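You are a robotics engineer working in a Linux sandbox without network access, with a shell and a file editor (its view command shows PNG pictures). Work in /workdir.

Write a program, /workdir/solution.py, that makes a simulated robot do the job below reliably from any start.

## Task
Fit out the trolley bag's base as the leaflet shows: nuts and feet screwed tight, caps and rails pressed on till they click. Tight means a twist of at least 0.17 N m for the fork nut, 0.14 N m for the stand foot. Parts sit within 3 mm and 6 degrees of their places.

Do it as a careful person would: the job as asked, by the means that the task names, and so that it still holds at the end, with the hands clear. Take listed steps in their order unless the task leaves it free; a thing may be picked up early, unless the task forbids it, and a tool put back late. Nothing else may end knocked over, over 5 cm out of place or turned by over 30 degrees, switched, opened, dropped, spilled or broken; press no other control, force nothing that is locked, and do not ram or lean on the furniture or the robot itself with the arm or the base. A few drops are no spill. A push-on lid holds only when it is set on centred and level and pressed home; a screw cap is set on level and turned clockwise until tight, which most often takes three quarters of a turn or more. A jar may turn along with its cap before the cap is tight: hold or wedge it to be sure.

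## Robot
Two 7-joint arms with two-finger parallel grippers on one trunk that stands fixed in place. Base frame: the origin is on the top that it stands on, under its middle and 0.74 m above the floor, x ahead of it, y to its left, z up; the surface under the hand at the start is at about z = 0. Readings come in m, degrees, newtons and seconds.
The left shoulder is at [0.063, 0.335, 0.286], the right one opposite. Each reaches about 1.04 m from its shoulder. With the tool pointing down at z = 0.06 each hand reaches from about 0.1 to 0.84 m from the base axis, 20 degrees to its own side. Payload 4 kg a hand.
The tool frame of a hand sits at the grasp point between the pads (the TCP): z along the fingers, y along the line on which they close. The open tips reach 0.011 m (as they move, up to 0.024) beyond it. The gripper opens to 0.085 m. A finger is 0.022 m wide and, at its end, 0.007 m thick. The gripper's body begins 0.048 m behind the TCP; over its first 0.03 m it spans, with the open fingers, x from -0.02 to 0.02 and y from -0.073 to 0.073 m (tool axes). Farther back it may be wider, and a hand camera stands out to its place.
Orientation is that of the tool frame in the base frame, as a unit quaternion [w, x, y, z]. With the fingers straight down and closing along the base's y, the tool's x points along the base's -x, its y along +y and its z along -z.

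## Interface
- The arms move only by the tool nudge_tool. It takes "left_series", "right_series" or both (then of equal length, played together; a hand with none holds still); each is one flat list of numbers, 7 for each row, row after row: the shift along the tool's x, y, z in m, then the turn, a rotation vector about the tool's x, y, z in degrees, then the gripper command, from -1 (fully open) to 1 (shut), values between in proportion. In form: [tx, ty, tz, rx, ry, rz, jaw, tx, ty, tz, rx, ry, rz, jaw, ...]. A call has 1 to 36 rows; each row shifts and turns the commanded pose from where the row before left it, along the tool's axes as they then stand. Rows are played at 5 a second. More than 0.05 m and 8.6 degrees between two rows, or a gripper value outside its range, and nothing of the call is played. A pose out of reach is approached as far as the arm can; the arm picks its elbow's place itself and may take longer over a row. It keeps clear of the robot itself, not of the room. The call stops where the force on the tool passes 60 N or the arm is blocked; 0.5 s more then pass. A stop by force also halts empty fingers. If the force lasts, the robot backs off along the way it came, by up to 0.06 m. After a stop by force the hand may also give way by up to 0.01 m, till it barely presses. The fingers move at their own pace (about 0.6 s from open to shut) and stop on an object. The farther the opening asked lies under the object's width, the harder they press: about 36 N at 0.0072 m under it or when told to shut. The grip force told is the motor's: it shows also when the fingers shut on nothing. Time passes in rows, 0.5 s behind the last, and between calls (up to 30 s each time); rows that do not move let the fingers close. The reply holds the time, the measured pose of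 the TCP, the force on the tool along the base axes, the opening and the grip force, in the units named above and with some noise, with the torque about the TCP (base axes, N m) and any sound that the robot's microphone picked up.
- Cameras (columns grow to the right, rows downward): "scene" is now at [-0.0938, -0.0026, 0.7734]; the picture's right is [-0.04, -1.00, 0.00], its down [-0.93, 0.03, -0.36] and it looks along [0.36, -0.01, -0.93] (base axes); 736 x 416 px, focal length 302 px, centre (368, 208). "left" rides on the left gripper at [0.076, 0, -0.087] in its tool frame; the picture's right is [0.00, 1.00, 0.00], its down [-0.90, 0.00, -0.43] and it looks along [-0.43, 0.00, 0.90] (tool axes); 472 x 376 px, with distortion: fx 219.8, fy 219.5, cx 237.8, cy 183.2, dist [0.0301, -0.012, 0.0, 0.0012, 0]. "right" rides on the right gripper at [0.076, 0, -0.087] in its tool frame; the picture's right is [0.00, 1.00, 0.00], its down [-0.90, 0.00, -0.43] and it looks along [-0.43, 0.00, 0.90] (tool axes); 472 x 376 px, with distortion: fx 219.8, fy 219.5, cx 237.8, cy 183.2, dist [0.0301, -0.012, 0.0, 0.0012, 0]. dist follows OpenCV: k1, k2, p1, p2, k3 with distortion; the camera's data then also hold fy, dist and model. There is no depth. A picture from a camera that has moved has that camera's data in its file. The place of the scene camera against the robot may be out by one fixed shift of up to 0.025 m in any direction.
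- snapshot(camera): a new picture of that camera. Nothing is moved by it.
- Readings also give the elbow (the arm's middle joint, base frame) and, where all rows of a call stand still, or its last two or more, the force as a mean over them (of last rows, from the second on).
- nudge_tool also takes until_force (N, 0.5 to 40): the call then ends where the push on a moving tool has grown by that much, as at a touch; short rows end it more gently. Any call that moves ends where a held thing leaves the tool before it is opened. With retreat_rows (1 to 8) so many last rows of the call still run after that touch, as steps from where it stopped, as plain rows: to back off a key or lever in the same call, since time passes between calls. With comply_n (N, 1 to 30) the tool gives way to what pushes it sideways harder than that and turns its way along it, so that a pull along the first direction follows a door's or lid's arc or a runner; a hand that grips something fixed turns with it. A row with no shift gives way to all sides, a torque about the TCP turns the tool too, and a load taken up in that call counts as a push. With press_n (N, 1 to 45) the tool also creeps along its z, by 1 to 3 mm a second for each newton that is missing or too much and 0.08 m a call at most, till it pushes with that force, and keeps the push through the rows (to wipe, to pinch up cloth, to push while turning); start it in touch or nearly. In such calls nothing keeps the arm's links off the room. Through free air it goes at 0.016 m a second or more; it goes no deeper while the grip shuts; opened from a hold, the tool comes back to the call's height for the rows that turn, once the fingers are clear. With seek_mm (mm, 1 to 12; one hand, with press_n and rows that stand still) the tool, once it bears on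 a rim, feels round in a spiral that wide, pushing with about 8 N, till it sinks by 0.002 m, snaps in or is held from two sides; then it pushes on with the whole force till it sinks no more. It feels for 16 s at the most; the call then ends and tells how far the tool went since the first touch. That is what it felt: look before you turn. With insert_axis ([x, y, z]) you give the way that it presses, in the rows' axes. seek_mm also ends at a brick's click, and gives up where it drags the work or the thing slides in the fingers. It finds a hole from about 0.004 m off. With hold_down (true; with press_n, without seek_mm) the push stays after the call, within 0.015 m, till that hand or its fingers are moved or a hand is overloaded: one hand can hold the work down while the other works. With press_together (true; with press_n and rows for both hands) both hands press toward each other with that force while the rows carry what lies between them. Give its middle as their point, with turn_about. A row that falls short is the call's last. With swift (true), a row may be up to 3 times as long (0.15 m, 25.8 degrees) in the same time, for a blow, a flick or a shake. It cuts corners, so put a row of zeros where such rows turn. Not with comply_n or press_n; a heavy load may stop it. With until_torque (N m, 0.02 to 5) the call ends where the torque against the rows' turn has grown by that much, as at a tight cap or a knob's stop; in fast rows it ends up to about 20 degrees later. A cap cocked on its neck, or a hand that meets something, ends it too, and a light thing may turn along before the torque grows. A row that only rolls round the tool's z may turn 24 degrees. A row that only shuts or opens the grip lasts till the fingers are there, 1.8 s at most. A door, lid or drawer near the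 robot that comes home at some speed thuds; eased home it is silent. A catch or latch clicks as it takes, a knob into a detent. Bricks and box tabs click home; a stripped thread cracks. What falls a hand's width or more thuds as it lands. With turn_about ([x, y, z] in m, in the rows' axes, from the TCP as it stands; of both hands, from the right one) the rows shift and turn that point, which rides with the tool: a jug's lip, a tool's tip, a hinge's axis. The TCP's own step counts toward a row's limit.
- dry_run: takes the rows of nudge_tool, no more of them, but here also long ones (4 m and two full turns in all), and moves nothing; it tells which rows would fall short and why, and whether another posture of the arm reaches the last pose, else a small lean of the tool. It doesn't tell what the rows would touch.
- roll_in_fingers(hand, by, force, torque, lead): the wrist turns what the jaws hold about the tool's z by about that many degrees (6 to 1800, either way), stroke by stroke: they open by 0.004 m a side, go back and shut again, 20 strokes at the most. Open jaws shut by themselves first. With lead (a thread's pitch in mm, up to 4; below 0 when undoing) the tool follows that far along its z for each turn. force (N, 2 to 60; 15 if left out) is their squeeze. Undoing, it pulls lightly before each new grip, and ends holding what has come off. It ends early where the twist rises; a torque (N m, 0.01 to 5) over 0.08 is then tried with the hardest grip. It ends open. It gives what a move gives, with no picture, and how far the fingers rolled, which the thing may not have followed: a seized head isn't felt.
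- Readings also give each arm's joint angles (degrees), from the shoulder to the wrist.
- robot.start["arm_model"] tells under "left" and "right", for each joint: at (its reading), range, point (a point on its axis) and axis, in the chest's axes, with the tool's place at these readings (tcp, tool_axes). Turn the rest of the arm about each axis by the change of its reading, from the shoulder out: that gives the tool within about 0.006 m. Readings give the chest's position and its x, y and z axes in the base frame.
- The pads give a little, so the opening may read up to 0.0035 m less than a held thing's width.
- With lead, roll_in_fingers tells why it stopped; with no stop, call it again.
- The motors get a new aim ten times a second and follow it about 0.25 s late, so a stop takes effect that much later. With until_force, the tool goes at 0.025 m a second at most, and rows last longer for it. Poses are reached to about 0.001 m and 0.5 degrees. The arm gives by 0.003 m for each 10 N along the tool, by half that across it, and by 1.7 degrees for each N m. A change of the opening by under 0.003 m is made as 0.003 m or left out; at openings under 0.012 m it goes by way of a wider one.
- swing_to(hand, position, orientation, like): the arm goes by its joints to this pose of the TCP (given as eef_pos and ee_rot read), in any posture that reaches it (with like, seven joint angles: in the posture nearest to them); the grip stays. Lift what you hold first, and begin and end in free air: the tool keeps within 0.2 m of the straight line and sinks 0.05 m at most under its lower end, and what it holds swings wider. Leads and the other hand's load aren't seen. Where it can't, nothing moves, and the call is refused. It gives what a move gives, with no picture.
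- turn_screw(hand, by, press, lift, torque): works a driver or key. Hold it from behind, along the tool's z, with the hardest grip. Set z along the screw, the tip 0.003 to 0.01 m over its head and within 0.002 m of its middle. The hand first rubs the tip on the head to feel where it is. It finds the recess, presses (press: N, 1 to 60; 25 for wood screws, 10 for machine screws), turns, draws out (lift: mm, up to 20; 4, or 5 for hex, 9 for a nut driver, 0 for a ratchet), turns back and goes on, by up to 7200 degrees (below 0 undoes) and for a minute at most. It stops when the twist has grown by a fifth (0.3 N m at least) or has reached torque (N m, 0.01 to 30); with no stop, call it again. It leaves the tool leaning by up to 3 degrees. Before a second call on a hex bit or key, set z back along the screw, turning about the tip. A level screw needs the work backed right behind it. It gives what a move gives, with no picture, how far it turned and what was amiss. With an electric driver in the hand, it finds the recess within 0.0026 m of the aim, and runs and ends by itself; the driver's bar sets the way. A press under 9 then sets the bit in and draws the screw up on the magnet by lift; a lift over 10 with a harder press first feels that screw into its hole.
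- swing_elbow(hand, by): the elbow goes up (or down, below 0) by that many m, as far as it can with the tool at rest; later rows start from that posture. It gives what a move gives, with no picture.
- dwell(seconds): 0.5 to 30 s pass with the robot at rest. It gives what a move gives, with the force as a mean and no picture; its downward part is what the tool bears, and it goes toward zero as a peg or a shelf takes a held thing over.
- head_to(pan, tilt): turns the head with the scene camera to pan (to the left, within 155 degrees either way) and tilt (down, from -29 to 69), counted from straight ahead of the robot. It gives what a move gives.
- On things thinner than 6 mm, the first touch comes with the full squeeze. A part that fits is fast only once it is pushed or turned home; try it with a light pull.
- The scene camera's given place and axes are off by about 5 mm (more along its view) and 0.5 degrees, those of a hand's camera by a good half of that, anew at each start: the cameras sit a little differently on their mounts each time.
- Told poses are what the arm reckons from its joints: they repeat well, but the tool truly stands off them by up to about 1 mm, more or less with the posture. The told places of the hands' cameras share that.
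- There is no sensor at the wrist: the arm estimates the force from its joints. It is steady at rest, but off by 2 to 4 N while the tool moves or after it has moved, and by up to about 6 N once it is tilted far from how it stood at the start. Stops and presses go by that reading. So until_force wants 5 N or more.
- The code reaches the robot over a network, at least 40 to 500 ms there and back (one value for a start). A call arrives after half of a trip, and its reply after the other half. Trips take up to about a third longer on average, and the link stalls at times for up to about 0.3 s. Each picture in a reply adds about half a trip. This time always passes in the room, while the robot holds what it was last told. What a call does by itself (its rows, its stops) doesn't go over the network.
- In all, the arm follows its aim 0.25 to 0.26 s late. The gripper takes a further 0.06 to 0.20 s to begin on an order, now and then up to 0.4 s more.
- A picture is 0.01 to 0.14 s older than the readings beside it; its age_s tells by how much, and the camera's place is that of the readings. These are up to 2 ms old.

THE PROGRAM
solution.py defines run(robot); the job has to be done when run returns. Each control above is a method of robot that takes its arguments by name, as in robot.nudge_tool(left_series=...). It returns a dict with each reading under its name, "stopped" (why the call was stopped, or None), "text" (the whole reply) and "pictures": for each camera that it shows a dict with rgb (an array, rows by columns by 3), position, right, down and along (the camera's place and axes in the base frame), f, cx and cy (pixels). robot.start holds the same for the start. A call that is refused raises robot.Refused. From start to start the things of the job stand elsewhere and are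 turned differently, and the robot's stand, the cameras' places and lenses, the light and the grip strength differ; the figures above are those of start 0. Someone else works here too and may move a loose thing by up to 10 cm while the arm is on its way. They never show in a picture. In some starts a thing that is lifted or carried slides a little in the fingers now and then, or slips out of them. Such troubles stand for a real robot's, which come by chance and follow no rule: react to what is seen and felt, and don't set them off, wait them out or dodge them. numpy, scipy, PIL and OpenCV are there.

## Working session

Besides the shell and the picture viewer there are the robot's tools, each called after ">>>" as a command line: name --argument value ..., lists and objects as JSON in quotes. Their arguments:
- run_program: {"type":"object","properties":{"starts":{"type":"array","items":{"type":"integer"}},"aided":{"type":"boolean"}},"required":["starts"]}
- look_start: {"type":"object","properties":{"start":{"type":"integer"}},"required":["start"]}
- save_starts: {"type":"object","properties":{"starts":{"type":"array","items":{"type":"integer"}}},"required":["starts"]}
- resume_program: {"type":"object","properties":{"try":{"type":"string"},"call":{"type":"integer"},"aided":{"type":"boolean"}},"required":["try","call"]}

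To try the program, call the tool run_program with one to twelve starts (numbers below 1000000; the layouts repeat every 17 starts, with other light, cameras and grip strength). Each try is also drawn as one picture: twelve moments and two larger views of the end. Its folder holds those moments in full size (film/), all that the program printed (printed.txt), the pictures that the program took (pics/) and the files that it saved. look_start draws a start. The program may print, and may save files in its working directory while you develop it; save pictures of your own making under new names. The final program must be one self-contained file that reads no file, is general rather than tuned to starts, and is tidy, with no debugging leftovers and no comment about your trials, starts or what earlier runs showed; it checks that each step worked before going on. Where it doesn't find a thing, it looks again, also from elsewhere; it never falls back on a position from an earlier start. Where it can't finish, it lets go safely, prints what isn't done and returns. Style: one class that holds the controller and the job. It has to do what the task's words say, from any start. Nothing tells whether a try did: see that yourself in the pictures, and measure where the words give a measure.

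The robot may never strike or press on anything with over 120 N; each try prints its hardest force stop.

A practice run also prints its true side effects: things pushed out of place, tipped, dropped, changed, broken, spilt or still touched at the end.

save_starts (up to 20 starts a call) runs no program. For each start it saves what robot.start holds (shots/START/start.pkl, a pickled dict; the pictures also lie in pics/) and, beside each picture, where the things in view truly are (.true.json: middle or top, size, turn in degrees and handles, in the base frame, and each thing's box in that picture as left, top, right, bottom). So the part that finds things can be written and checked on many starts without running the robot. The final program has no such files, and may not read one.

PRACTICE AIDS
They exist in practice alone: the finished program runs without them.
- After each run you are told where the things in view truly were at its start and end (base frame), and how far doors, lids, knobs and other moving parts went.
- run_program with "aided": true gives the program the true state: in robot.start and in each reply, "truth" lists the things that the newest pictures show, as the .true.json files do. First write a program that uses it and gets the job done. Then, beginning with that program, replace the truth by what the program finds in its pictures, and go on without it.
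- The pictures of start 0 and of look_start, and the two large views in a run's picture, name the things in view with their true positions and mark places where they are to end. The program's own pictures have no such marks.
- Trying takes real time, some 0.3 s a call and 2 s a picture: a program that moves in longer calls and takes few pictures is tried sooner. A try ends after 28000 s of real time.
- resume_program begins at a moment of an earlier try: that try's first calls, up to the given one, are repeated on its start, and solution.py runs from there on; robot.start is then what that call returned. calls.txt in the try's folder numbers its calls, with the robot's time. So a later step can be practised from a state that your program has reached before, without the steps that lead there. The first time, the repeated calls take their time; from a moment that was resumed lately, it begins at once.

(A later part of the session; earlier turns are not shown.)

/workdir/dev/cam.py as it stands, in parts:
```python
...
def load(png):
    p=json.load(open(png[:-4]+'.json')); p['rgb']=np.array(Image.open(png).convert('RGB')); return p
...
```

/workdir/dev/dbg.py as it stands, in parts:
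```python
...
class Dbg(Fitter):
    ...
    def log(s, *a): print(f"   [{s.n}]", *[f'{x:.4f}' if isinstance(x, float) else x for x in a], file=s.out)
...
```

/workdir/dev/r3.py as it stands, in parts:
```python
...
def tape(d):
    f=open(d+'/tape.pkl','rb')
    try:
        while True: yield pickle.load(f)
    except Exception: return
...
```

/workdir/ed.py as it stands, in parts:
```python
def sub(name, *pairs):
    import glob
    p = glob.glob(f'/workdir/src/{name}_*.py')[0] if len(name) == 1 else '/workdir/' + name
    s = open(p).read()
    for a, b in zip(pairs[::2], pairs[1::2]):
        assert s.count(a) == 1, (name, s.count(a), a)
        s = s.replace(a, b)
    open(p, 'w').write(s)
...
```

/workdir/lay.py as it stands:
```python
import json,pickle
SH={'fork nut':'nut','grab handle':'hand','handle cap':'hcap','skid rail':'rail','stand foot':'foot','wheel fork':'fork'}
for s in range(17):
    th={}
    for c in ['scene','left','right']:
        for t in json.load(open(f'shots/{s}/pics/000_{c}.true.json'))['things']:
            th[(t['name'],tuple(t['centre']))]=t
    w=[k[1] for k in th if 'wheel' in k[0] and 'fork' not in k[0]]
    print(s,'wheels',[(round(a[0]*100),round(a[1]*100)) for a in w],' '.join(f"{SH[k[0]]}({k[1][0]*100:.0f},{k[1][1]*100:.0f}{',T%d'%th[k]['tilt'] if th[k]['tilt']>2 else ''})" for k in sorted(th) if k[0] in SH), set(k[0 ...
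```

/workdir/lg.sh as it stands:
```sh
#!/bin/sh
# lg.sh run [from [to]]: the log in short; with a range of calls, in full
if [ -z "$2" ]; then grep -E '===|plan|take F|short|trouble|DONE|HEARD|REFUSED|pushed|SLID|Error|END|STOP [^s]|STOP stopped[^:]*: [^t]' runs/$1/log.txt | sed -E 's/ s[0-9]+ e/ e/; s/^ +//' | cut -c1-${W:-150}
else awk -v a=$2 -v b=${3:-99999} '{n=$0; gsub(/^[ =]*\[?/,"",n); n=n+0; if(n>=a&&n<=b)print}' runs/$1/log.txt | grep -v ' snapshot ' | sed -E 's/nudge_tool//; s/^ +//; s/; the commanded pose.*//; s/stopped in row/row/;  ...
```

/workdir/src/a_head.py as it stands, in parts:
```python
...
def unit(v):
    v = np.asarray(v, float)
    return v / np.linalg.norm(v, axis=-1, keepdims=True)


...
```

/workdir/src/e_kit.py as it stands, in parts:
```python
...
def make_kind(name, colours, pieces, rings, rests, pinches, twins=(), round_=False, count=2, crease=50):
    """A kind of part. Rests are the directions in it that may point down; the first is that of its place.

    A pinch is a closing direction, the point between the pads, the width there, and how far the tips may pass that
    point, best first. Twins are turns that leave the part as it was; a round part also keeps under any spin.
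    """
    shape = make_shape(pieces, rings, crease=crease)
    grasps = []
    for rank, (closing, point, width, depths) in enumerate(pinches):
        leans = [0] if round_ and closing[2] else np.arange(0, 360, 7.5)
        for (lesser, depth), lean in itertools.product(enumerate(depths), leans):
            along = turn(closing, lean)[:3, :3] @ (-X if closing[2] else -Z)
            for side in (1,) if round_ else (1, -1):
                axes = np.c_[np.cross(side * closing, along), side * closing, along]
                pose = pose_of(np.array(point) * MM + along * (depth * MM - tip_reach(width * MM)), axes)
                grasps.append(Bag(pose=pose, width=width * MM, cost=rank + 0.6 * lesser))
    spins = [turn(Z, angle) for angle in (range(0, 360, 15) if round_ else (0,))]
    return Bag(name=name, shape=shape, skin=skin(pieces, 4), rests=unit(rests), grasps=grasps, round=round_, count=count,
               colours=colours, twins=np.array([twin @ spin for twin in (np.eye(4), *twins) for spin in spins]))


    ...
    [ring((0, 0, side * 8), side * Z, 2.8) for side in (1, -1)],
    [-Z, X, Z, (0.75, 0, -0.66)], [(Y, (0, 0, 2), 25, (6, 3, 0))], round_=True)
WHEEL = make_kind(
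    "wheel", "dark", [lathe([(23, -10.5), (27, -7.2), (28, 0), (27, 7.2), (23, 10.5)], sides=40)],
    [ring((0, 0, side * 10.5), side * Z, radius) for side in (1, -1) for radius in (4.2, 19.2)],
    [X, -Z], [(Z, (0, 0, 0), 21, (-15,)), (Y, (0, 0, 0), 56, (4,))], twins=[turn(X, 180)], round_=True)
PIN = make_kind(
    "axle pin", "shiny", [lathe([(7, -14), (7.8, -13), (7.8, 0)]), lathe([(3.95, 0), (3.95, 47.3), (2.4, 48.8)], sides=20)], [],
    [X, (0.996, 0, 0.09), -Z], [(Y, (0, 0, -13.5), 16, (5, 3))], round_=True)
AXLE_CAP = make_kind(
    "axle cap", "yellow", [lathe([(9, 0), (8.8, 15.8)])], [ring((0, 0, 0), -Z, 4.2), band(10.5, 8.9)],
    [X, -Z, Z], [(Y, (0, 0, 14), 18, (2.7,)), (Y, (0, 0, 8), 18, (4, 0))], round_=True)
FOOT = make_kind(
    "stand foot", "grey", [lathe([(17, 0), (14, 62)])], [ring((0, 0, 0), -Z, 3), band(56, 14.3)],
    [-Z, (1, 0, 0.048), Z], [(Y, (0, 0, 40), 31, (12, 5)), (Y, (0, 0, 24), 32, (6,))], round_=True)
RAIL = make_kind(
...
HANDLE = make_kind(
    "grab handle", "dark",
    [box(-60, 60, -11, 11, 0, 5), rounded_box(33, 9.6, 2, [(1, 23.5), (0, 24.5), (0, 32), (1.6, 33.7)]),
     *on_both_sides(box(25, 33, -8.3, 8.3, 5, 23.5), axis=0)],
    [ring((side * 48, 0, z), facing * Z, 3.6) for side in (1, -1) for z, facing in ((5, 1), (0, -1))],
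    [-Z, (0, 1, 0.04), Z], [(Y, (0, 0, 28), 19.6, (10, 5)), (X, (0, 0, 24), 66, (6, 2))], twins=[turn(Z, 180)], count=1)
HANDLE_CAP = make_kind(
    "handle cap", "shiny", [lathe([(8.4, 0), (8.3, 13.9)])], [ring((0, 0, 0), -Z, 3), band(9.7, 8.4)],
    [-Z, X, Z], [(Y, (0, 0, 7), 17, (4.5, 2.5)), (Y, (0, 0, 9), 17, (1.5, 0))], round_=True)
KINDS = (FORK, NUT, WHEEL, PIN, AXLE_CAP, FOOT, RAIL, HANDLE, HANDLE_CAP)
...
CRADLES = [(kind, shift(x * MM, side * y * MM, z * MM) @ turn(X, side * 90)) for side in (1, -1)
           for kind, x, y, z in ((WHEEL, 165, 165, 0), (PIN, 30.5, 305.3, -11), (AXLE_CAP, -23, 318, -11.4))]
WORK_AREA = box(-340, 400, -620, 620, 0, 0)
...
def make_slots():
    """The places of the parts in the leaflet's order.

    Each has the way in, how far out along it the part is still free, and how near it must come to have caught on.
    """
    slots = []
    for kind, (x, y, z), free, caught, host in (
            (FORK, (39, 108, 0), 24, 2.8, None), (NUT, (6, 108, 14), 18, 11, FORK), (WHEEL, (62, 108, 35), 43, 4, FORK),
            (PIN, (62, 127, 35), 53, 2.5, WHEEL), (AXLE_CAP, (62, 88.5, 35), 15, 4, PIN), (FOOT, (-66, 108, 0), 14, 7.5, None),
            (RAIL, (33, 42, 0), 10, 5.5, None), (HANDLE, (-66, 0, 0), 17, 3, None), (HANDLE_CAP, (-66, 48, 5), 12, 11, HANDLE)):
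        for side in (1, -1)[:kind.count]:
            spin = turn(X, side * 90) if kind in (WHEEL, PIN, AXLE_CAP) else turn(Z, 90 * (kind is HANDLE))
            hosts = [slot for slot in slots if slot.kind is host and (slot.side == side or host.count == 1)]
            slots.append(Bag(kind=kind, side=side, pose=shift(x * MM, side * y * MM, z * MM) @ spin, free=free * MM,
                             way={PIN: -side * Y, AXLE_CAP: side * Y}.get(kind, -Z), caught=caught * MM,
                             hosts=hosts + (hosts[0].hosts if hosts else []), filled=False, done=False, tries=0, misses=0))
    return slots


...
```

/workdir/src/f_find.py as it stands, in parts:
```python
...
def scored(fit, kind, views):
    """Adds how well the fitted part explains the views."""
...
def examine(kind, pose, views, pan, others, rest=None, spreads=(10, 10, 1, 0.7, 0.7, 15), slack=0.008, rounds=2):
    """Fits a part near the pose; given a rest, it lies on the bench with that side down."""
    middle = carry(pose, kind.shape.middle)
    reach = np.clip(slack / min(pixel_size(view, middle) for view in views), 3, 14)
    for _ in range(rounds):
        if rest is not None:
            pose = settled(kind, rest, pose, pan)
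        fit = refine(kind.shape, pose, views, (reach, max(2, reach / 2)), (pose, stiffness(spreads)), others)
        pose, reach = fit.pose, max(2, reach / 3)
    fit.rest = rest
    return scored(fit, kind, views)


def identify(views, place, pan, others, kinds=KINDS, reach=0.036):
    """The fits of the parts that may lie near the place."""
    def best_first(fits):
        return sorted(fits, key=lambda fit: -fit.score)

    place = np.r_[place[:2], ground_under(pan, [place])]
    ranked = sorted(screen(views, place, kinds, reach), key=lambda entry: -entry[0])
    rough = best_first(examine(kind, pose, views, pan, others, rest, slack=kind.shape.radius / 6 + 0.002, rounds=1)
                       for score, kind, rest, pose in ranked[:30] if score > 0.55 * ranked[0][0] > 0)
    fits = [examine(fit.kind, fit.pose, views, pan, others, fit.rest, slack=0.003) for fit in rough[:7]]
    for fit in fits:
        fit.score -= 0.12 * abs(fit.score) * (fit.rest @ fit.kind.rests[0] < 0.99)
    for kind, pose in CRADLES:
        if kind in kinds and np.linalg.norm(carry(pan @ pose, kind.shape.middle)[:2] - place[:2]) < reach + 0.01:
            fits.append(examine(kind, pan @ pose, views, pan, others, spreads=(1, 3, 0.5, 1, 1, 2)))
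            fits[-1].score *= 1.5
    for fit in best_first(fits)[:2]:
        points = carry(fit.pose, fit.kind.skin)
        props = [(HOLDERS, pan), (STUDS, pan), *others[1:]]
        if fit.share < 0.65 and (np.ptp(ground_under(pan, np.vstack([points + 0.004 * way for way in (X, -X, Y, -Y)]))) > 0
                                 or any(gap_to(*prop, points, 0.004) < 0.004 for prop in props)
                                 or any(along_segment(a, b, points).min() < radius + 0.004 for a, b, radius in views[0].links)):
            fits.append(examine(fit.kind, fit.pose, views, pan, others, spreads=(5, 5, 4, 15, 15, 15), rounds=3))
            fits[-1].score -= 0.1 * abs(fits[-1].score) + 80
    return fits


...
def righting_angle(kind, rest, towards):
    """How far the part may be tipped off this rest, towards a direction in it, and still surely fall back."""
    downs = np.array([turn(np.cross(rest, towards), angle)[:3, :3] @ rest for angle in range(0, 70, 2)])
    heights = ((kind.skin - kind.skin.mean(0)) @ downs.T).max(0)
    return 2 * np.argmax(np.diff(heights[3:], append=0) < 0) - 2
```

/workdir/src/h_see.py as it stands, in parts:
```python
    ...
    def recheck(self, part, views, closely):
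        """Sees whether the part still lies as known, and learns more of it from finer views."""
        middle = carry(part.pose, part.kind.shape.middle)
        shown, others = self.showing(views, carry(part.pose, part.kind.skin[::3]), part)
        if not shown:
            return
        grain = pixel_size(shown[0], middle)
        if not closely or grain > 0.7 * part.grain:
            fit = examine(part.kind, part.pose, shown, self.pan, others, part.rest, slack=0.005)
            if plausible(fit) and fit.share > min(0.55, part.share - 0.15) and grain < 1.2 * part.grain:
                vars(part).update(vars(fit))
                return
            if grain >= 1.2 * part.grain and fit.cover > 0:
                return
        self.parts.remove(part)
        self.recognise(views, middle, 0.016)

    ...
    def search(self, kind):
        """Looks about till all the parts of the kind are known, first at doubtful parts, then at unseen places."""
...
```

```bash
cd /workdir && for a in "5 121 135" "16 67 88" "16 109 146" "6 468 520" "0 109 116"; do set -- $a; echo "--- $1"; W=150 ./lg.sh 016_start$1 $2 $3 | grep -vE 'pan share|pan \[|standoff|held share' | grep -E '===|plan|take|^\[[0-9]+\] +[-+] (fork nut|handle cap)|trouble|STOP|SLID'; done
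```

```text
--- 5
=== [121] t424 cpu30 fork nut R try 1
[121] plan left fork nut[168 402  12]z0.67 s584 e0.68 g0.9 cost11.8 lean32 w25 open37 rest [-0. -0. -1.]
[128] take False
=== [128] t436 cpu33 fork nut R try 2
[128] plan left fork nut[167 402  12]z0.67 s955 e0.61 g0.9 cost11.3 lean27 w25 open41 rest [-0. -0. -1.]
[135] take False
=== [135] t447 cpu36 fork nut R try 3
[135] plan left fork nut[170 403  12]z0.61 s917 e0.62 g0.9 cost13.2 lean30 w25 open33 rest [-0. -0. -1.]
--- 16
=== [67] t166 cpu17 fork nut L try 1
[67] plan left fork nut[173 458  17]z0.63 s703 e0.65 g1.7 cost8.8 lean51 w25 open41 rest None
[74]   - fork nut[170 468  17]z0.62 s955 e0.89 g1.7
[74]   + fork nut[170 463  14]z0.74 s1354 e0.49 g0.8 true-est [ 2.3 -4.2 -2.4] yaw24.0 tilt53
[74] take False
=== [74] t178 cpu20 fork nut L try 2
[74] plan left fork nut[170 463  14]z0.74 s1354 e0.49 g0.8 cost6.3 lean42 w25 open41 rest None
[81] take False
=== [81] t188 cpu22 fork nut L try 3
[81] plan left fork nut[172 460  11]z0.74 s930 e0.59 g0.8 cost6.4 lean42 w25 open41 rest None
--- 16
=== [109] t397 cpu26 fork nut R try 1
[109] plan left fork nut[ 108 -265   12]z-0.00 s628 e0.64 g1.6 cost19.7 lean30 w25 open33 rest [-0. -0. -1.]
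[116]   - fork nut[ 107 -263   13]z-0.00 s306 e0.57 g1.6
[116]   - handle cap[  62 -256    7]z1.00 s371 e0.70 g1.6
[116]   + fork nut[ 110 -263   12]z-0.00 s642 e0.46 g0.8 true-est [-2.1 -0.9 -0.4] yaw89.0 tilt90
[116]   + handle cap[  62 -256    7]z1.00 s1239 e0.70 g0.8 true-est [ 51.6 501.6   0.7] yaw79.0 tilt86
[121] take False
=== [121] t420 cpu29 fork nut R try 2
[121] plan left fork nut[ 110 -263   12]z-0.00 s642 e0.46 ginf cost17.6 lean30 w25 open33 rest [-0. -0. -1.]
[125]   - fork nut[ 110 -263   12]z-0.00 s642 e0.46 ginf
[125]   + fork nut[ 108 -288   13]z0.03 s307 e0.52 g1.1 true-est [ 3.6 -0.2 -0.5] yaw-79.0 tilt90
[125] take False
=== [125] t428 cpu31 fork nut R try 3
[125] plan left fork nut[ 108 -288   13]z0.03 s307 e0.52 g1.1 cost13.9 lean38 w25 open33 rest [-0. -0. -1.]
[137] take True
[141] trouble the left hand finds no clear way
=== [145] t456 cpu34 fork nut R try 4
--- 6
=== [468] t1361 cpu63 handle cap R try 1
[468] plan right handle cap[204 294  17]z-0.00 s473 e0.36 g1.1 cost12.5 lean38 w17 open33 rest [-0. -0. -1.]
[473]   - handle cap[130 345   8]z0.00 s175 e0.97 g1.5
[473]   - handle cap[134 345   8]z0.00 s82 e0.41 g1.1
[476] take False
=== [476] t1382 cpu67 handle cap R try 2
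[476] plan right handle cap[203 292  17]z-0.00 s507 e0.35 g1.1 cost13.2 lean30 w17 open33 rest [-0. -0. -1.]
[487] take True
[491]   SLID [ 1.4 -0.1  1.4] [-0.   -0.45  0.03] true-est [ 0.  -1.2  1.6] yaw-29.0 tilt75
=== [495] t1415 cpu70 handle cap R try 3
[495] plan right handle cap[ 419 -231   16]z1.00 s0 e1.00 ginf cost1.8 lean0 w17 open33 rest None
[499]   - handle cap[ 419 -231   16]z1.00 s0 e1.00 ginf
[499]   + handle cap[ 415 -227   17]z0.00 s392 e0.80 g1.1 true-est [ 1.1  0.  -0.2] yaw-29.0 tilt90
[499] take False
=== [499] t1421 cpu70 handle cap R try 4
[499] plan right handle cap[ 415 -227   17]z0.00 s392 e0.80 g1.1 cost11.2 lean45 w17 open33 rest [-0. -0. -1.]
[505]   + handle cap[ 235 -171   16]z1.00 s305 e0.40 g1.2 true-est [180.8 -55.9   1.3] yaw-29.0 tilt90
[505]   + handle cap[ 247 -182   18]z-0.98 s186 e0.66 g1.3 true-est [169.  -45.2  -0.6] yaw-29.0 tilt90
[509] take True
[514]   SLID [-5.9  0.1  6.6] [ 0.02 -0.29  0.02] true-est [-0.1 -1.9  8.2] yaw-71.0 tilt2
--- 0
=== [109] t396 cpu28 fork nut R try 1
[109] plan right fork nut[61 94  7]z1.00 s1519 e0.79 g1.5 cost3.9 lean8 w25 open41 rest [-0. -0. -1.]
[116]   - handle cap[186  99  16]z1.00 s835 e0.97 g1.3
[116]   - fork nut[61 93  9]z1.00 s674 e0.73 g1.5
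[116]   + handle cap[187  99  16]z1.00 s2322 e0.86 g0.7 true-est [ 0.3  0.9 -0.2] yaw127.0 tilt0
[116]   + fork nut[62 93  9]z1.00 s1724 e0.76 g0.8 true-est [-0.7 -0.1 -0.9] yaw124.0 tilt0
[116] take False
=== [116] t409 cpu32 fork nut R try 2
[116] plan right fork nut[62 93  9]z1.00 s1724 e0.76 g0.8 cost2.3 lean8 w25 open41 rest [-0. -0. -1.]
```

```bash
cd /workdir && cat dev/p1.py; cat ed.py; python3 lay.py 2>/dev/null | head -40 | cut -c1-250
```

```text
exec(open('/workdir/dev/v1.py').read())
def put(f,h,T,q):
    f.state[h+'_joint angles']=list(q); o=other_hand(h); f.parked={o}; f.state[o+'_joint angles']=list(f.ranked_postures(o,f.park_pose(o))[0][1])
for s in map(int,sys.argv[1:]):
    f=offline(s); T=truth_of(s); t0=time.time()
    f.parts=[Bag(kind=NAME[n],pose=p,rest=r,failures=0) for n,p,r in pickle.load(open(f'/workdir/v/survey{s}.pkl','rb'))]
    f.parts=[p for p in f.parts if p.kind is HANDLE_CAP or any(NAME[t['name']] is p.kind and np.linalg.norm(mid(p)-t['centre'])<.01 for t in T)]
    if s==12: f.parts.append(Bag(kind=NUT,pose=shift(.017,.41,.008),rest=-Z,failures=0))
    put(f,'left',None,f.ranked_postures('left',f.park_pose('left'))[0][1]); out=[]
    for slot in f.slots:
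        for k in range(3):
            t=time.time(); pl=f.plan(slot)
            if not pl: out.append(f'!!{slot.kind.name}{slot.side}:NONE {[mid(p).round(3) for p in f.parts if p.kind is slot.kind]}'); break
            h=pl.pick.hand; put(f,h,pl.pick.tool,pl.pick.joints); f.parts.remove(pl.part)
            d=f"{slot.kind.name.split()[-1]}{'LR'[slot.side<0]}:{h[0]} c{pl.cost:.0f} l{lean_of(pl.pick.tool):.0f} m{(pl.pick.opening-pl.grasp.width)*1000:.0f}"
            if pl.rest is None:
                p=f.placing(slot,h,pl.grasp,f.joints(h)); put(f,h,p.tool,p.joints); out.append(d+f'/{(p.opening-pl.grasp.width)*1000:.0f} {time.time()-t:.1f}s'); break
            st=f.staging(slot.kind,h,pl.grasp,pl.rest,start=f.joints(h)); put(f,h,st.tool,st.joints); P=st.tool@inverse(pl.grasp.pose)
            rest=max(slot.kind.twins[:,:3,:3]@pl.rest,key=lambda r:-(P[:3,:3]@r)[2])
            out.append(d+f" STAGE{(carry(inverse(f.pan)@P,slot.kind.shape.middle)*1000).round()} l{lean_of(st.tool):.0f} tip{angle_between(P[:3,:3]@rest,-Z):.0f} {time.time()-t:.1f}s")
            f.parts.append(Bag(kind=slot.kind,pose=settled(slot.kind,rest,P,f.pan),rest=rest,failures=0))
        slot.filled=slot.done=True
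        if slot.kind is AXLE_CAP:
            axle = f.pan @ shift(0.062, slot.side * 0.106, 0.035)
            options = [(abs(pitch) / 8, axle @ pointing_down(yaw, pitch) @ shift(z=-0.01)) for yaw in (0, 180) for pitch in (0, 20, -20)]
            out.append('sq'+''.join(h[0] for h in HANDS if f.access(h,options,0.078,f.obstacles())))
    print(s,f'{time.time()-t0:.0f}s',' | '.join(out))
def sub(name, *pairs):
    import glob
    p = glob.glob(f'/workdir/src/{name}_*.py')[0] if len(name) == 1 else '/workdir/' + name
    s = open(p).read()
    for a, b in zip(pairs[::2], pairs[1::2]):
        assert s.count(a) == 1, (name, s.count(a), a)
        s = s.replace(a, b)
    open(p, 'w').write(s)
def between(name, start, end, new):
    import glob
    p = glob.glob(f'/workdir/src/{name}_*.py')[0] if len(name) == 1 else '/workdir/' + name
    s = open(p).read(); assert s.count(start) == 1, (s.count(start), start)
    i = s.index(start); j = s.index(end, i + len(start)) if end else len(s)
    open(p, 'w').write(s[:i] + new + s[j:])
0 wheels [(46, 8), (46, -24)] nut(6,9) hand(44,-30) hcap(19,10) hcap(23,-36) rail(35,31,T9) rail(39,21) foot(6,22) foot(24,-29) fork(34,-50) fork(46,28) 
1 wheels [(46, 8), (46, -24)] nut(13,21) nut(22,-42) hand(38,-43) hcap(28,15) rail(36,19) rail(37,31,T14) foot(7,-21) foot(24,9) fork(44,16) fork(47,-44) 
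2 wheels [(46, 8), (46, -24)] nut(6,9) nut(22,-42) hand(37,-46,T8) hcap(12,18) rail(40,29) rail(40,23) foot(23,-32) foot(30,36,T93) fork(44,16) fork(47,-35) 
3 wheels [(46, 38), (46, 6)] nut(13,-14) nut(24,47) hand(37,-1) hcap(19,-5) rail(42,60) rail(52,60,T90) foot(18,4) fork(34,-24) fork(46,48) {'trolley pan'}
4 wheels [(40, 34), (40, 0)] nut(1,-12) nut(1,40) hand(32,-23,T11) hcap(6,-14) hcap(20,41) rail(38,55) rail(44,54) foot(21,-9) fork(36,44) fork(44,-13) 
5 wheels [(46, 18), (46, -14)] nut(10,-25) nut(17,40,T44) hand(29,-39,T7) hcap(29,20) rail(38,35) rail(51,39,T10) foot(12,-11) foot(14,23) fork(47,-31) fork(49,30) 
6 wheels [(46, 18), (46, -14)] nut(16,-29,T90) nut(28,39) hand(44,-33) hcap(20,29) rail(44,32) rail(48,38) foot(8,18) foot(12,-10) fork(44,26) fork(45,-23) 
7 wheels [(46, 18), (46, -14)] nut(19,-43) nut(22,36) hand(43,-24) hcap(18,32) rail(31,40,T11) rail(39,40) foot(5,20) foot(11,-12) fork(32,-44) fork(44,26) 
8 wheels [(46, 28), (46, -4)] nut(13,-21) nut(15,30) hand(38,-27,T7) hcap(23,51,T90) rail(40,49) rail(44,42) foot(13,37,T93) foot(25,-8) fork(44,36) fork(46,-12) 
9 wheels [(46, 18), (46, -14)] nut(12,-25) nut(24,21) hand(41,-38,T8) hcap(13,19) rail(39,38) rail(40,31) foot(12,-14) foot(18,22) fork(44,26) fork(44,-23) 
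10 wheels [(46, 18), (46, -14)] nut(20,-34) nut(29,39) hand(47,-38,T7) hcap(16,28,T86) rail(35,41,T10) rail(42,32) foot(19,36) foot(26,-24) fork(31,24) fork(44,-22) 
11 wheels [(40, 24), (40, -10)] nut(16,-38) nut(20,44) hand(44,-24) hcap(22,23) rail(44,45) rail(45,37) foot(-0,42) foot(2,-13) fork(32,-32,T15) fork(33,47,T8) 
12 wheels [(40, 24), (40, -10)] nut(2,41) nut(10,-20) hand(38,-22) hcap(16,-29) rail(39,36) rail(46,45,T11) foot(15,-14) foot(21,44) fork(33,-34,T18) fork(39,30) 
13 wheels [(46, 8), (46, -24)] nut(22,-41) nut(24,15) hand(41,-34) hcap(22,28) rail(34,32,T90) rail(44,22) foot(8,8) foot(27,-29) fork(40,16) fork(41,-48,T8) 
14 wheels [(46, 38), (46, 6)] nut(12,-10) nut(26,57) hand(39,-12) hcap(19,-14) rail(44,60) rail(44,52) foot(24,45) foot(27,1) fork(44,46) fork(48,-4) 
15 wheels [(40, 24), (40, -10)] nut(8,24) nut(13,-20) hand(40,-28) hcap(1,-22) rail(30,45,T11) rail(40,40) foot(18,30) foot(22,-18) fork(35,-21) fork(39,30) 
16 wheels [(40, 24), (40, -10)] nut(11,-26,T90) hand(39,-33,T6) hcap(6,-26) hcap(11,25,T86) rail(31,34) rail(39,42) foot(14,-12) foot(20,33) fork(33,-17) fork(45,34) 
```

```bash
cd /workdir && W=170 ./lg.sh 016_start10 361 386 | grep -vE 'pan share|pan \[|standoff|held share'; echo; W=170 ./lg.sh 016_start16 125 150 | grep -vE 'pan share|pan \[|standoff|held share'
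```

```text
[361] confirm 0.0007 True
[361] DONE stand foot L true-est [-1.   1.3  0. ] yaw1.0 tilt0
=== [361] t1090 cpu66 stand foot R try 1
[361] plan right stand foot[190 357  41]z1.00 s5946 e0.79 g1.0 cost3.2 lean2 w31 open47 rest None
362 t1093   r[ 269.9 -580.1  329.8] l0 y150 w49.9 F[ 1  1 -3]
363 t1101 swing_to  l[270.2 580.  330.5] l0 y30 w47.3 F[ 0 -3  0] dq138 off2
364 t1107 swing_to  r[193.2 354.6 171.9] l2 y-167 w50.4 F[ 1  2 -2] dq123 off1
[365]   - axle pin[208 395   8]z0.03 s506 e0.43 g1.0
366 t1109   r[192.2 356.2 147.8] l2 y-166 w50.4 F[ 0  1 -1]
367 t1110   r[192.4 355.9 116.8] l2 y-167 w49.9 F[ 0  2 -1]
[368]   - handle cap[158 286   8]z0.00 s467 e0.69 g1.5
[368]   + handle cap[158 286   9]z0.00 s1015 e0.67 g0.9 true-est [-0.5 -0.9 -0.9] yaw-60.0 tilt86
[368] take False
=== [368] t1110 cpu67 stand foot R try 2
[368] plan right stand foot[189 360  40]z1.00 s2811 e0.76 g1.0 cost1.3 lean0 w32 open48 rest None
369 t1112   r[192.4 355.4 146.7] l2 y-167 w50.4 F[ 1  1 -2]
370 t1113   r[192.4 355.3 146.6] l2 y-167 w49.9 F[ 1  2 -2]
371 t1122 swing_to  r[ 420.1 -300.3  319.7] l0 y-90 w50.4 F[ 1  1 -1] dq150 off2
372 t1128 swing_to  r[ 420.1 -300.5  320. ] l0 y-180 w49.9 F[ 2  0 -1] dq90 off4
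373 t1138 swing_to  r[ 420.2 -300.3  319.9] l0 y-0 w49.9 F[ 0  1 -1] dq178 off2
374 t1145 swing_to  r[350.4 -50.  320.1] l0 y-90 w50.4 F[ 0  1 -2] dq129 off2
375 t1150 swing_to  r[349.9 -49.9 319.7] l0 y180 w50.4 F[-1  2  0] dq89 off2
376 t1161 swing_to  r[350.  -50.1 319.6] l0 y-0 w50.4 F[ 0  1 -2] dq179 off2
[376] trouble the right hand finds no clear way
=== [376] t1161 cpu67 stand foot R try 3
[376] plan right stand foot[189 360  40]z1.00 s2811 e0.76 g1.0 cost2.4 lean0 w32 open48 rest None
377 t1162   r[350.  -50.1 319.6] l0 y-0 w50.4 F[ 0  1 -2]
378 t1166 swing_to  r[ 419.7 -299.6  320.3] l0 y-90 w50.4 F[ 1  3 -1] dq50 off1
379 t1171 swing_to  r[ 419.8 -300.3  320.4] l0 y180 w50.4 F[ 0  2 -1] dq89 off3
380 t1181 swing_to  r[ 419.8 -299.6  320.2] l0 y-0 w50.4 F[ 0  2 -2] dq178 off3
381 t1189 swing_to  r[350.  -49.5 320.7] l0 y-90 w49.9 F[1 1 0] dq129 off2
382 t1194 swing_to  r[350.  -50.2 319.6] l0 y180 w50.4 F[ 0  1 -1] dq89 off2
383 t1204 swing_to  r[350.2 -50.2 320.6] l0 y0 w50.4 F[ 0  3 -1] dq179 off2
[383] trouble the right hand finds no clear way
=== [383] t1204 cpu68 stand foot R try 4
[383] plan right stand foot[189 360  40]z1.00 s2811 e0.76 g1.0 cost2.5 lean0 w32 open48 rest None
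384 t1206   r[350.2 -50.2 320.4] l0 y0 w50.4 F[ 0  3 -1]
385 t1209 swing_to  r[ 420.  -299.8  320.3] l0 y-90 w50.4 F[0 2 0] dq50 off1
386 t1215 swing_to  r[ 419.8 -300.3  320.4] l0 y180 w50.4 F[0 0 0] dq90 off3

[125]   - fork nut[ 110 -263   12]z-0.00 s642 e0.46 ginf
[125]   + fork nut[ 108 -288   13]z0.03 s307 e0.52 g1.1 true-est [ 3.6 -0.2 -0.5] yaw-79.0 tilt90
[125] take False
=== [125] t428 cpu31 fork nut R try 3
[125] plan left fork nut[ 108 -288   13]z0.03 s307 e0.52 g1.1 cost13.9 lean38 w25 open33 rest [-0. -0. -1.]
126 t432   l[ 103.  -240.   159.2] l30 y101 w50.0 F[2 0 0]
127 t433   l[ 102.9 -240.2  209.9] l30 y101 w50.0 F[2 0 0]
128 t437 swing_to  l[ 162.8 -191.   206. ] l38 y107 w50.0 F[ 2 -2 -2] dq72 off5
129 t438   l[ 163.4 -190.8  155.4] l38 y107 w50.0 F[2 1 1]
131 t440   l[ 148.9 -257.1  154.8] l38 y107 w50.0 F[ 0 -3  0]
132 t442   l[ 149.7 -257.7   74.4] l38 y107 w50.0 F[ 1 -2 -1]
134 t444   l[ 151.7 -260.    74.4] l38 y103 w32.9 F[ 0 -1 -1]
135 t446  {'until_force': 6} l[ 122.9 -278.6   31.3] l38 y103 w32.9 F[ 0 -1 -1]
136 t448   l[ 123.2 -278.8   32.2] l38 y103 w24.1 F[ 2 -3  0]
137 t448   l[ 122.9 -278.6   34.8] l38 y102 w24.1 F[ 2 -3 -3] H[-3.9 -0.  -0.5]t90
[137] take True
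138 t449   l[ 123.  -278.9   35.1] l38 y103 w24.1 F[ 2 -3 -3] H[-3.5  0.1 -1.1]t90
139 t451   l[ 123.  -278.9   35.1] l38 y103 w24.1 F[ 2 -3 -3] H[-3.5  0.1 -1.1]t90
140 t452   l[ 123.  -278.9   35.1] l38 y103 w24.1 F[ 2 -3 -3] H[-3.5  0.1 -1.1]t90
141 t452   l[ 123.  -278.9   35.1] l38 y103 w24.1 F[ 2 -3 -3] H[-3.5  0.1 -1.1]t90
[141] trouble the left hand finds no clear way
142 t453   l[ 123.  -278.9   35.1] l38 y103 w24.1 F[ 2 -3 -3] H[-3.5  0.1 -1.1]t90
143 t455   l[ 123.  -278.9   35.1] l38 y103 w23.4 F[ 2 -3 -3] H[-3.5  0.1 -1.1]t90
144 t456   l[ 123.  -278.9   35.1] l38 y103 w23.4 F[ 2 -3 -3] H[-3.5  0.1 -1.1]t90
145 t456   l[ 123.  -278.9   35.1] l38 y103 w23.4 F[ 2 -3 -3] H[-3.5  0.1 -1.1]t90
=== [145] t456 cpu34 fork nut R try 4
147 t458   r[ 270.4 -579.9  330.5] l0 y150 w85.1 F[0 1 1]
148 t459   l[ 123.  -278.9   35.1] l38 y103 w23.4 F[ 2 -3 -3] H[-3.5  0.1 -1.1]t90
149 t460   l[ 123.  -278.9   35.1] l38 y103 w23.4 F[ 2 -3 -3] H[-3.5  0.1 -1.1]t90
150 t461   l[ 123.  -278.9   35.1] l38 y103 w23.4 F[ 2 -3 -3] H[-3.5  0.1 -1.1]t90
```

```bash
cd /workdir && cp -r src v/src_before_ctx && python3 - <<'E'
from ed import *
sub('a', "    return v / np.linalg.norm(v, axis=-1, keepdims=True)", "    return v / (np.linalg.norm(v, axis=-1, keepdims=True) + 1e-15)")
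# ---- kit: end-to-end pinches as a last resort, handle cap seat
sub('e',
 "    for rank, (closing, point, width, depths) in enumerate(pinches):\n",
 "    for rank, (closing, point, width, depths) in enumerate(pinches):\n        rank += 5 * (round_ and rank and closing[2])\n",
 "[(Y, (0, 0, 2), 25, (6, 3, 0))]", "[(Y, (0, 0, 2), 25, (6, 3, 0)), (Z, (0, 0, 0), 16, (4, 0))]",
 "[(Y, (0, 0, 14), 18, (2.7,)), (Y, (0, 0, 8), 18, (4, 0))]", "[(Y, (0, 0, 14), 18, (2.7,)), (Y, (0, 0, 8), 18, (4, 0)), (Z, (0, 0, 8), 16, (4, 0))]",
 "[(Y, (0, 0, 40), 31, (12, 5)), (Y, (0, 0, 24), 32, (6,))]", "[(Y, (0, 0, 40), 31, (12, 5)), (Y, (0, 0, 24), 32, (6,)), (Z, (0, 0, 31), 62, (6, 0))]",
 "[(Y, (0, 0, 7), 17, (4.5, 2.5)), (Y, (0, 0, 9), 17, (1.5, 0))]", "[(Y, (0, 0, 7), 17, (4.5, 2.5)), (Y, (0, 0, 9), 17, (1.5, 0)), (Z, (0, 0, 7), 14, (4, 0))]",
 "(HANDLE_CAP, (-66, 48, 5), 12, 11, HANDLE)", "(HANDLE_CAP, (-66, 48, 6), 11, 10, HANDLE)",
 "(PIN, 30.5, 305.3, -11), (AXLE_CAP, -23, 318, -11.4)", "(PIN, 30.5, 305.3, -10.2), (AXLE_CAP, -23, 318, -10.8)",
 "(PIN, (62, 127, 35), 53, 2.5, WHEEL)", "(PIN, (62, 127, 35), 53, 4, WHEEL)",
)
# ---- cradled parts keep the cradle's height and tilt
sub('f',
 "    fit.rest = rest\n    return scored(fit, kind, views)\n",
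 """    fit.rest, fit.cradle = rest, None
    return scored(fit, kind, views)


def examine_cradle(kind, cradle, views, pan, others):
    \"\"\"Fits a part that lies in this cradle, where it can only slide and yaw a little.\"\"\"
    fit = examine(kind, pan @ cradle, views, pan, others, spreads=(0.3, 3, 0.01, 0.01, 0.01, 0.3))
    fit.cradle = cradle
    return fit
""",
 "fits.append(examine(kind, pan @ pose, views, pan, others, spreads=(1, 3, 0.5, 1, 1, 2)))", "fits.append(examine_cradle(kind, pose, views, pan, others))",
 "        if fit.share < 0.65 and (np.ptp(", "        if fit.share < 0.65 and fit.cradle is None and (np.ptp(",
 "append=0) < 0) - 2", "append=0) < 0) - 8")
sub('h',
 "            fit = examine(part.kind, part.pose, shown, self.pan, others, part.rest, slack=0.005)\n",
 """            if part.cradle is None:
                fit = examine(part.kind, part.pose, shown, self.pan, others, part.rest, slack=0.005)
            else:
                fit = examine_cradle(part.kind, part.cradle, shown, self.pan, others)
""")
E
grep -n "cradle\|CRADLES" src/*.py | cut -c1-140; python3 - <<'E'
import json,glob,numpy as np
# true cradle places relative to pan
import collections
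R=collections.defaultdict(list)
for f in sorted(glob.glob('/workdir/shots/*/pics/*scene.true.json')):
    T=json.load(open(f)); T=T if isinstance(T,list) else T.get('things',T)
    print(f, str(T)[:300]); break
E
```

```text
src/e_kit.py:86:CRADLES = [(kind, shift(x * MM, side * y * MM, z * MM) @ turn(X, side * 90)) for side in (1, -1)
src/f_find.py:204:    fit.rest, fit.cradle = rest, None
src/f_find.py:208:def examine_cradle(kind, cradle, views, pan, others):
src/f_find.py:209:    """Fits a part that lies in this cradle, where it can only slide and yaw a little."""
src/f_find.py:210:    fit = examine(kind, pan @ cradle, views, pan, others, spreads=(0.3, 3, 0.01, 0.01, 0.01, 0.3))
src/f_find.py:211:    fit.cradle = cradle
src/f_find.py:227:    for kind, pose in CRADLES:
src/f_find.py:229:            fits.append(examine_cradle(kind, pose, views, pan, others))
src/f_find.py:234:        if fit.share < 0.65 and fit.cradle is None and (np.ptp(ground_under(pan, np.vstack([points + 0.004 * way for way i
src/h_see.py:213:            if part.cradle is None:
src/h_see.py:216:                fit = examine_cradle(part.kind, part.cradle, shown, self.pan, others)
src/h_see.py:229:        for kind, pose in CRADLES:
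/workdir/shots/0/pics/000_scene.true.json [{'name': 'grab handle', 'centre': [0.442, -0.302, 0.026], 'size': [0.12, 0.022, 0.034], 'yaw': 163.0, 'tilt': 0, 'foot_top_z': [0.009, 0.043], 'box': [449, 111, 463, 146]}, {'name': 'wheel fork', 'centre': [0.461, 0.282, 0.033], 'size': [0.038, 0.094, 0.048], 'yaw': 100.0, 'tilt': 0, 'foot_top_z': 
```

```bash
cd /workdir && python3 - <<'E'
import json,glob,numpy as np,collections,pickle
R=collections.defaultdict(list)
for s in range(17):
    T=[]
    for f in glob.glob(f'/workdir/shots/{s}/pics/*.true.json'): T+=json.load(open(f))
    W=[t['centre'] for t in T if 'wheel' in t['name'] and 'fork' not in t['name']]
    W=np.unique(np.array(W),axis=0)
    if len(W)!=2: continue
    c=W.mean(0)-(0.165,0,0)
    for t in T:
        if t['name'] in('axle pin','axle cap'):
            d=(np.array(t['centre'])-c)*1000; R[t['name']].append((round(d[0],1),round(abs(d[1]),1),t['centre'][2]*1000,t['foot_top_z'][0]*1000,t['foot_top_z'][1]*1000))
for k,v in R.items(): print(k,collections.Counter(v))
E
```

```text
Traceback (most recent call last):
  File "<stdin>", line 6, in <module>
TypeError: string indices must be integers, not 'str'
```

```bash
cd /workdir && python3 - <<'E'
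import json,glob,numpy as np,collections,pickle
R=collections.defaultdict(list)
for s in range(17):
    T=[]
    for f in glob.glob(f'/workdir/shots/{s}/pics/*.true.json'):
        t=json.load(open(f)); T+= t if isinstance(t,list) else []
    T=[t for t in T if isinstance(t,dict)]
    W=[t['centre'] for t in T if 'wheel' in t['name'] and 'fork' not in t['name']]
    W=np.unique(np.array(W),axis=0)
    if len(W)!=2: continue
    c=W.mean(0)-(0.165,0,0)
    for t in T:
        if t['name'] in('axle pin','axle cap'):
            d=(np.array(t['centre'])-c)*1000; R[t['name']].append((float(round(d[0],1)),float(round(abs(d[1]),1)),t['centre'][2]*1000,t['foot_top_z'][0]*1000,t['foot_top_z'][1]*1000))
for k,v in R.items(): print(k,collections.Counter(v))
E
grep -h -A1 'take True' runs/016*/log.txt >/dev/null; for k in "axle pin" "axle cap" "wheel "; do echo $k; awk -v k="$k" '/^===/{on=index($0,k)&&/try 1/} on&&/H\[/&&!seen{print; seen=1} /^===/{seen=0}' runs/016*/log.txt | grep -o 'H\[.*' | tr '\n' ' '; echo; done
```

```text
axle pin
H[ 2.5 -0.4 -2.4]t90 H[ 1.8  0.7 -4.7]t90 H[ 1.   0.4 -0.1]t90 H[ 2.3  0.5 -3.6]t90 H[-0.4 -0.7  1.4]t95 H[ 0.6  1.1 -1.9]t90 H[-1.2 -0.6 -1. ]t90 H[ 1.3  0.7 -1.3]t90 H[ 0.2 -0.2 -1.2]t90 H[-0.  -0.3 -0.5]t90 H[-0.3  0.6 -0.6]t90 H[ 1.2  0.5 -1.3]t90 H[ 0.7  1.2 -3.2]t90 H[ 0.4 -0.8 -0.6]t95 H[-0.3  0.1 -2. ]t90 H[-0.6 -0.8 -1.8]t90 H[-1.  -0.7 -2.3]t90 H[-0.2  0.7  0.1]t90 H[-0.6 -0.5 -0.5]t90 H[ 1.1  0.4 -2.2]t90 H[ 1.2  0.4 -1.4]t90 
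axle cap
H[-0.3 -0.5 -1.6]t90 H[-0.4 -0.2 -1.1]t90 H[ 0.6 -0.2  1.3]t90 H[ 0.7  0.3 -2.2]t90 H[-1.7 -0.1 -0. ]t90 H[ 0.2  0.6 -1.1]t90 H[-0.1 -0.1 -2.2]t90 H[-0.9 -0.1  1. ]t90 H[ 0.6  0.4 -0.9]t90 H[-1.   0.6 -1.2]t90 H[-1.3  0.3 -0.1]t90 H[-0.5 -0.1 -1.1]t90 H[0.2 0.6 1.3]t90 H[-0.7 -0.8 -1.4]t90 H[-1.9  0.4  0.6]t90 H[-0.6 -0.3 -0.2]t90 H[ 0.   0.  -1.4]t90 H[-1.3  0.   1.4]t90 
wheel
H[ 0.7  0.1 -0. ]t0 H[0.3 0.1 0.3]t0 H[ 0.7 -0.  -1. ]t90 H[ 1.  -0.4 -0.9]t90 H[-0.1  0.5 -0.7]t0 H[-0.3  0.2 -0.3]t1 H[ 0.9  0.4 -0.2]t90 H[-0.1  0.3 -0.9]t90 H[-0.4  0.4 -0.3]t0 H[0.5 0.4 0.2]t0 H[ 0.9  0.3 -0.8]t91 H[-0.3  0.3  0.2]t91 H[-0.4  0.2 -0.3]t0 H[-0.   0.5 -0.5]t0 H[ 0.3  0.8 -1.6]t89 H[-0.6  0.2 -0.3]t90 H[ 0.6 -0.6  0.6]t0 H[-0.8 -0.6  0.7]t0 H[-0.2  0.2 -1.9]t90 H[ 0.5  0.6 -2.4]t90 H[-0.9  0.3  0.1]t0 H[ 0.  -0.5  0.5]t0 H[-1.  -0.2  0. ]t90 H[-0.6  0.1 -0.1]t90 H[-0.4  0.8  0.5]t0 H[-0.8  0.7 -1. ]t0 H[ 0.6 -0.1 -0.4]t90 H[ 0.1  1.  -0.7]t90 H[ 0.   0.2 -1.1]t0 H[ 0.2 -0.8 -0.8]t0 H[ 1.3  1.5 -0.1]t90 H[ 1.4  0.4 -1.2]t90 H[ 1.1 -0.1 -0.8]t0 H[ 0.5 -0.2  0.7]t0 H[-0.4  0.5 -1.3]t91 H[-1.   0.1 -0.8]t90 H[ 0.7 -0.2 -0.1]t0 H[ 0.8  0.  -1.2]t0 H[ 1.  -0.2 -1.5]t90 H[ 2.  -0.4 -2.2]t90 H[-1.1 -0.3 -0.4]t0 H[-0.   0.4  0.4]t0 H[ 0.1 -0.2 -0.5]t90 H[ 0.1 -0.9 -0.7]t90 H[ 0.4  0.1 -0.6]t0 H[1.2 0.1 1.6]t2 H[-0.1  0.2 -0.8]t90 H[ 0.3  0.  -1.6]t90 
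```

```bash
cd /workdir && python3 - <<'E'
import pickle,glob,re,numpy as np,collections
R=collections.defaultdict(list)
for d in sorted(glob.glob('runs/016*')):
    m=re.search(r'PAN \[([^\]]*)\]',open(d+'/log.txt').read()); pan=np.round(np.array(m[1].split(),float)/10)*10
    f=open(d+'/tape.pkl','rb'); seen=set()
    for i in range(36):
        r=pickle.load(f)[3]
        if isinstance(r,dict):
            for t in r.get('truth',[]):
                if t['name'] in('axle pin','axle cap','trolley wheel','wheel'):
                    c=np.array(t['centre'])*1000; seen.add((t['name'],round(c[0]-pan[0]),round(c[1]-pan[1]),round(c[2]),*[round(x*1000) for x in t['foot_top_z']]))
    for s in seen: R[s[0]].append(s[1:])
for k,v in R.items(): print(k,collections.Counter(v))
E
```

```text
axle cap Counter({(-23, -310, 26, 15, 36): 12, (-23, 310, 26, 15, 36): 12})
axle pin Counter({(30, 288, 27, 18, 36): 12, (31, -287, 27, 18, 36): 7, (30, -288, 27, 18, 36): 5})
trolley wheel Counter({(165, -165, 37, 9, 65): 12, (165, 165, 37, 9, 65): 12})
```

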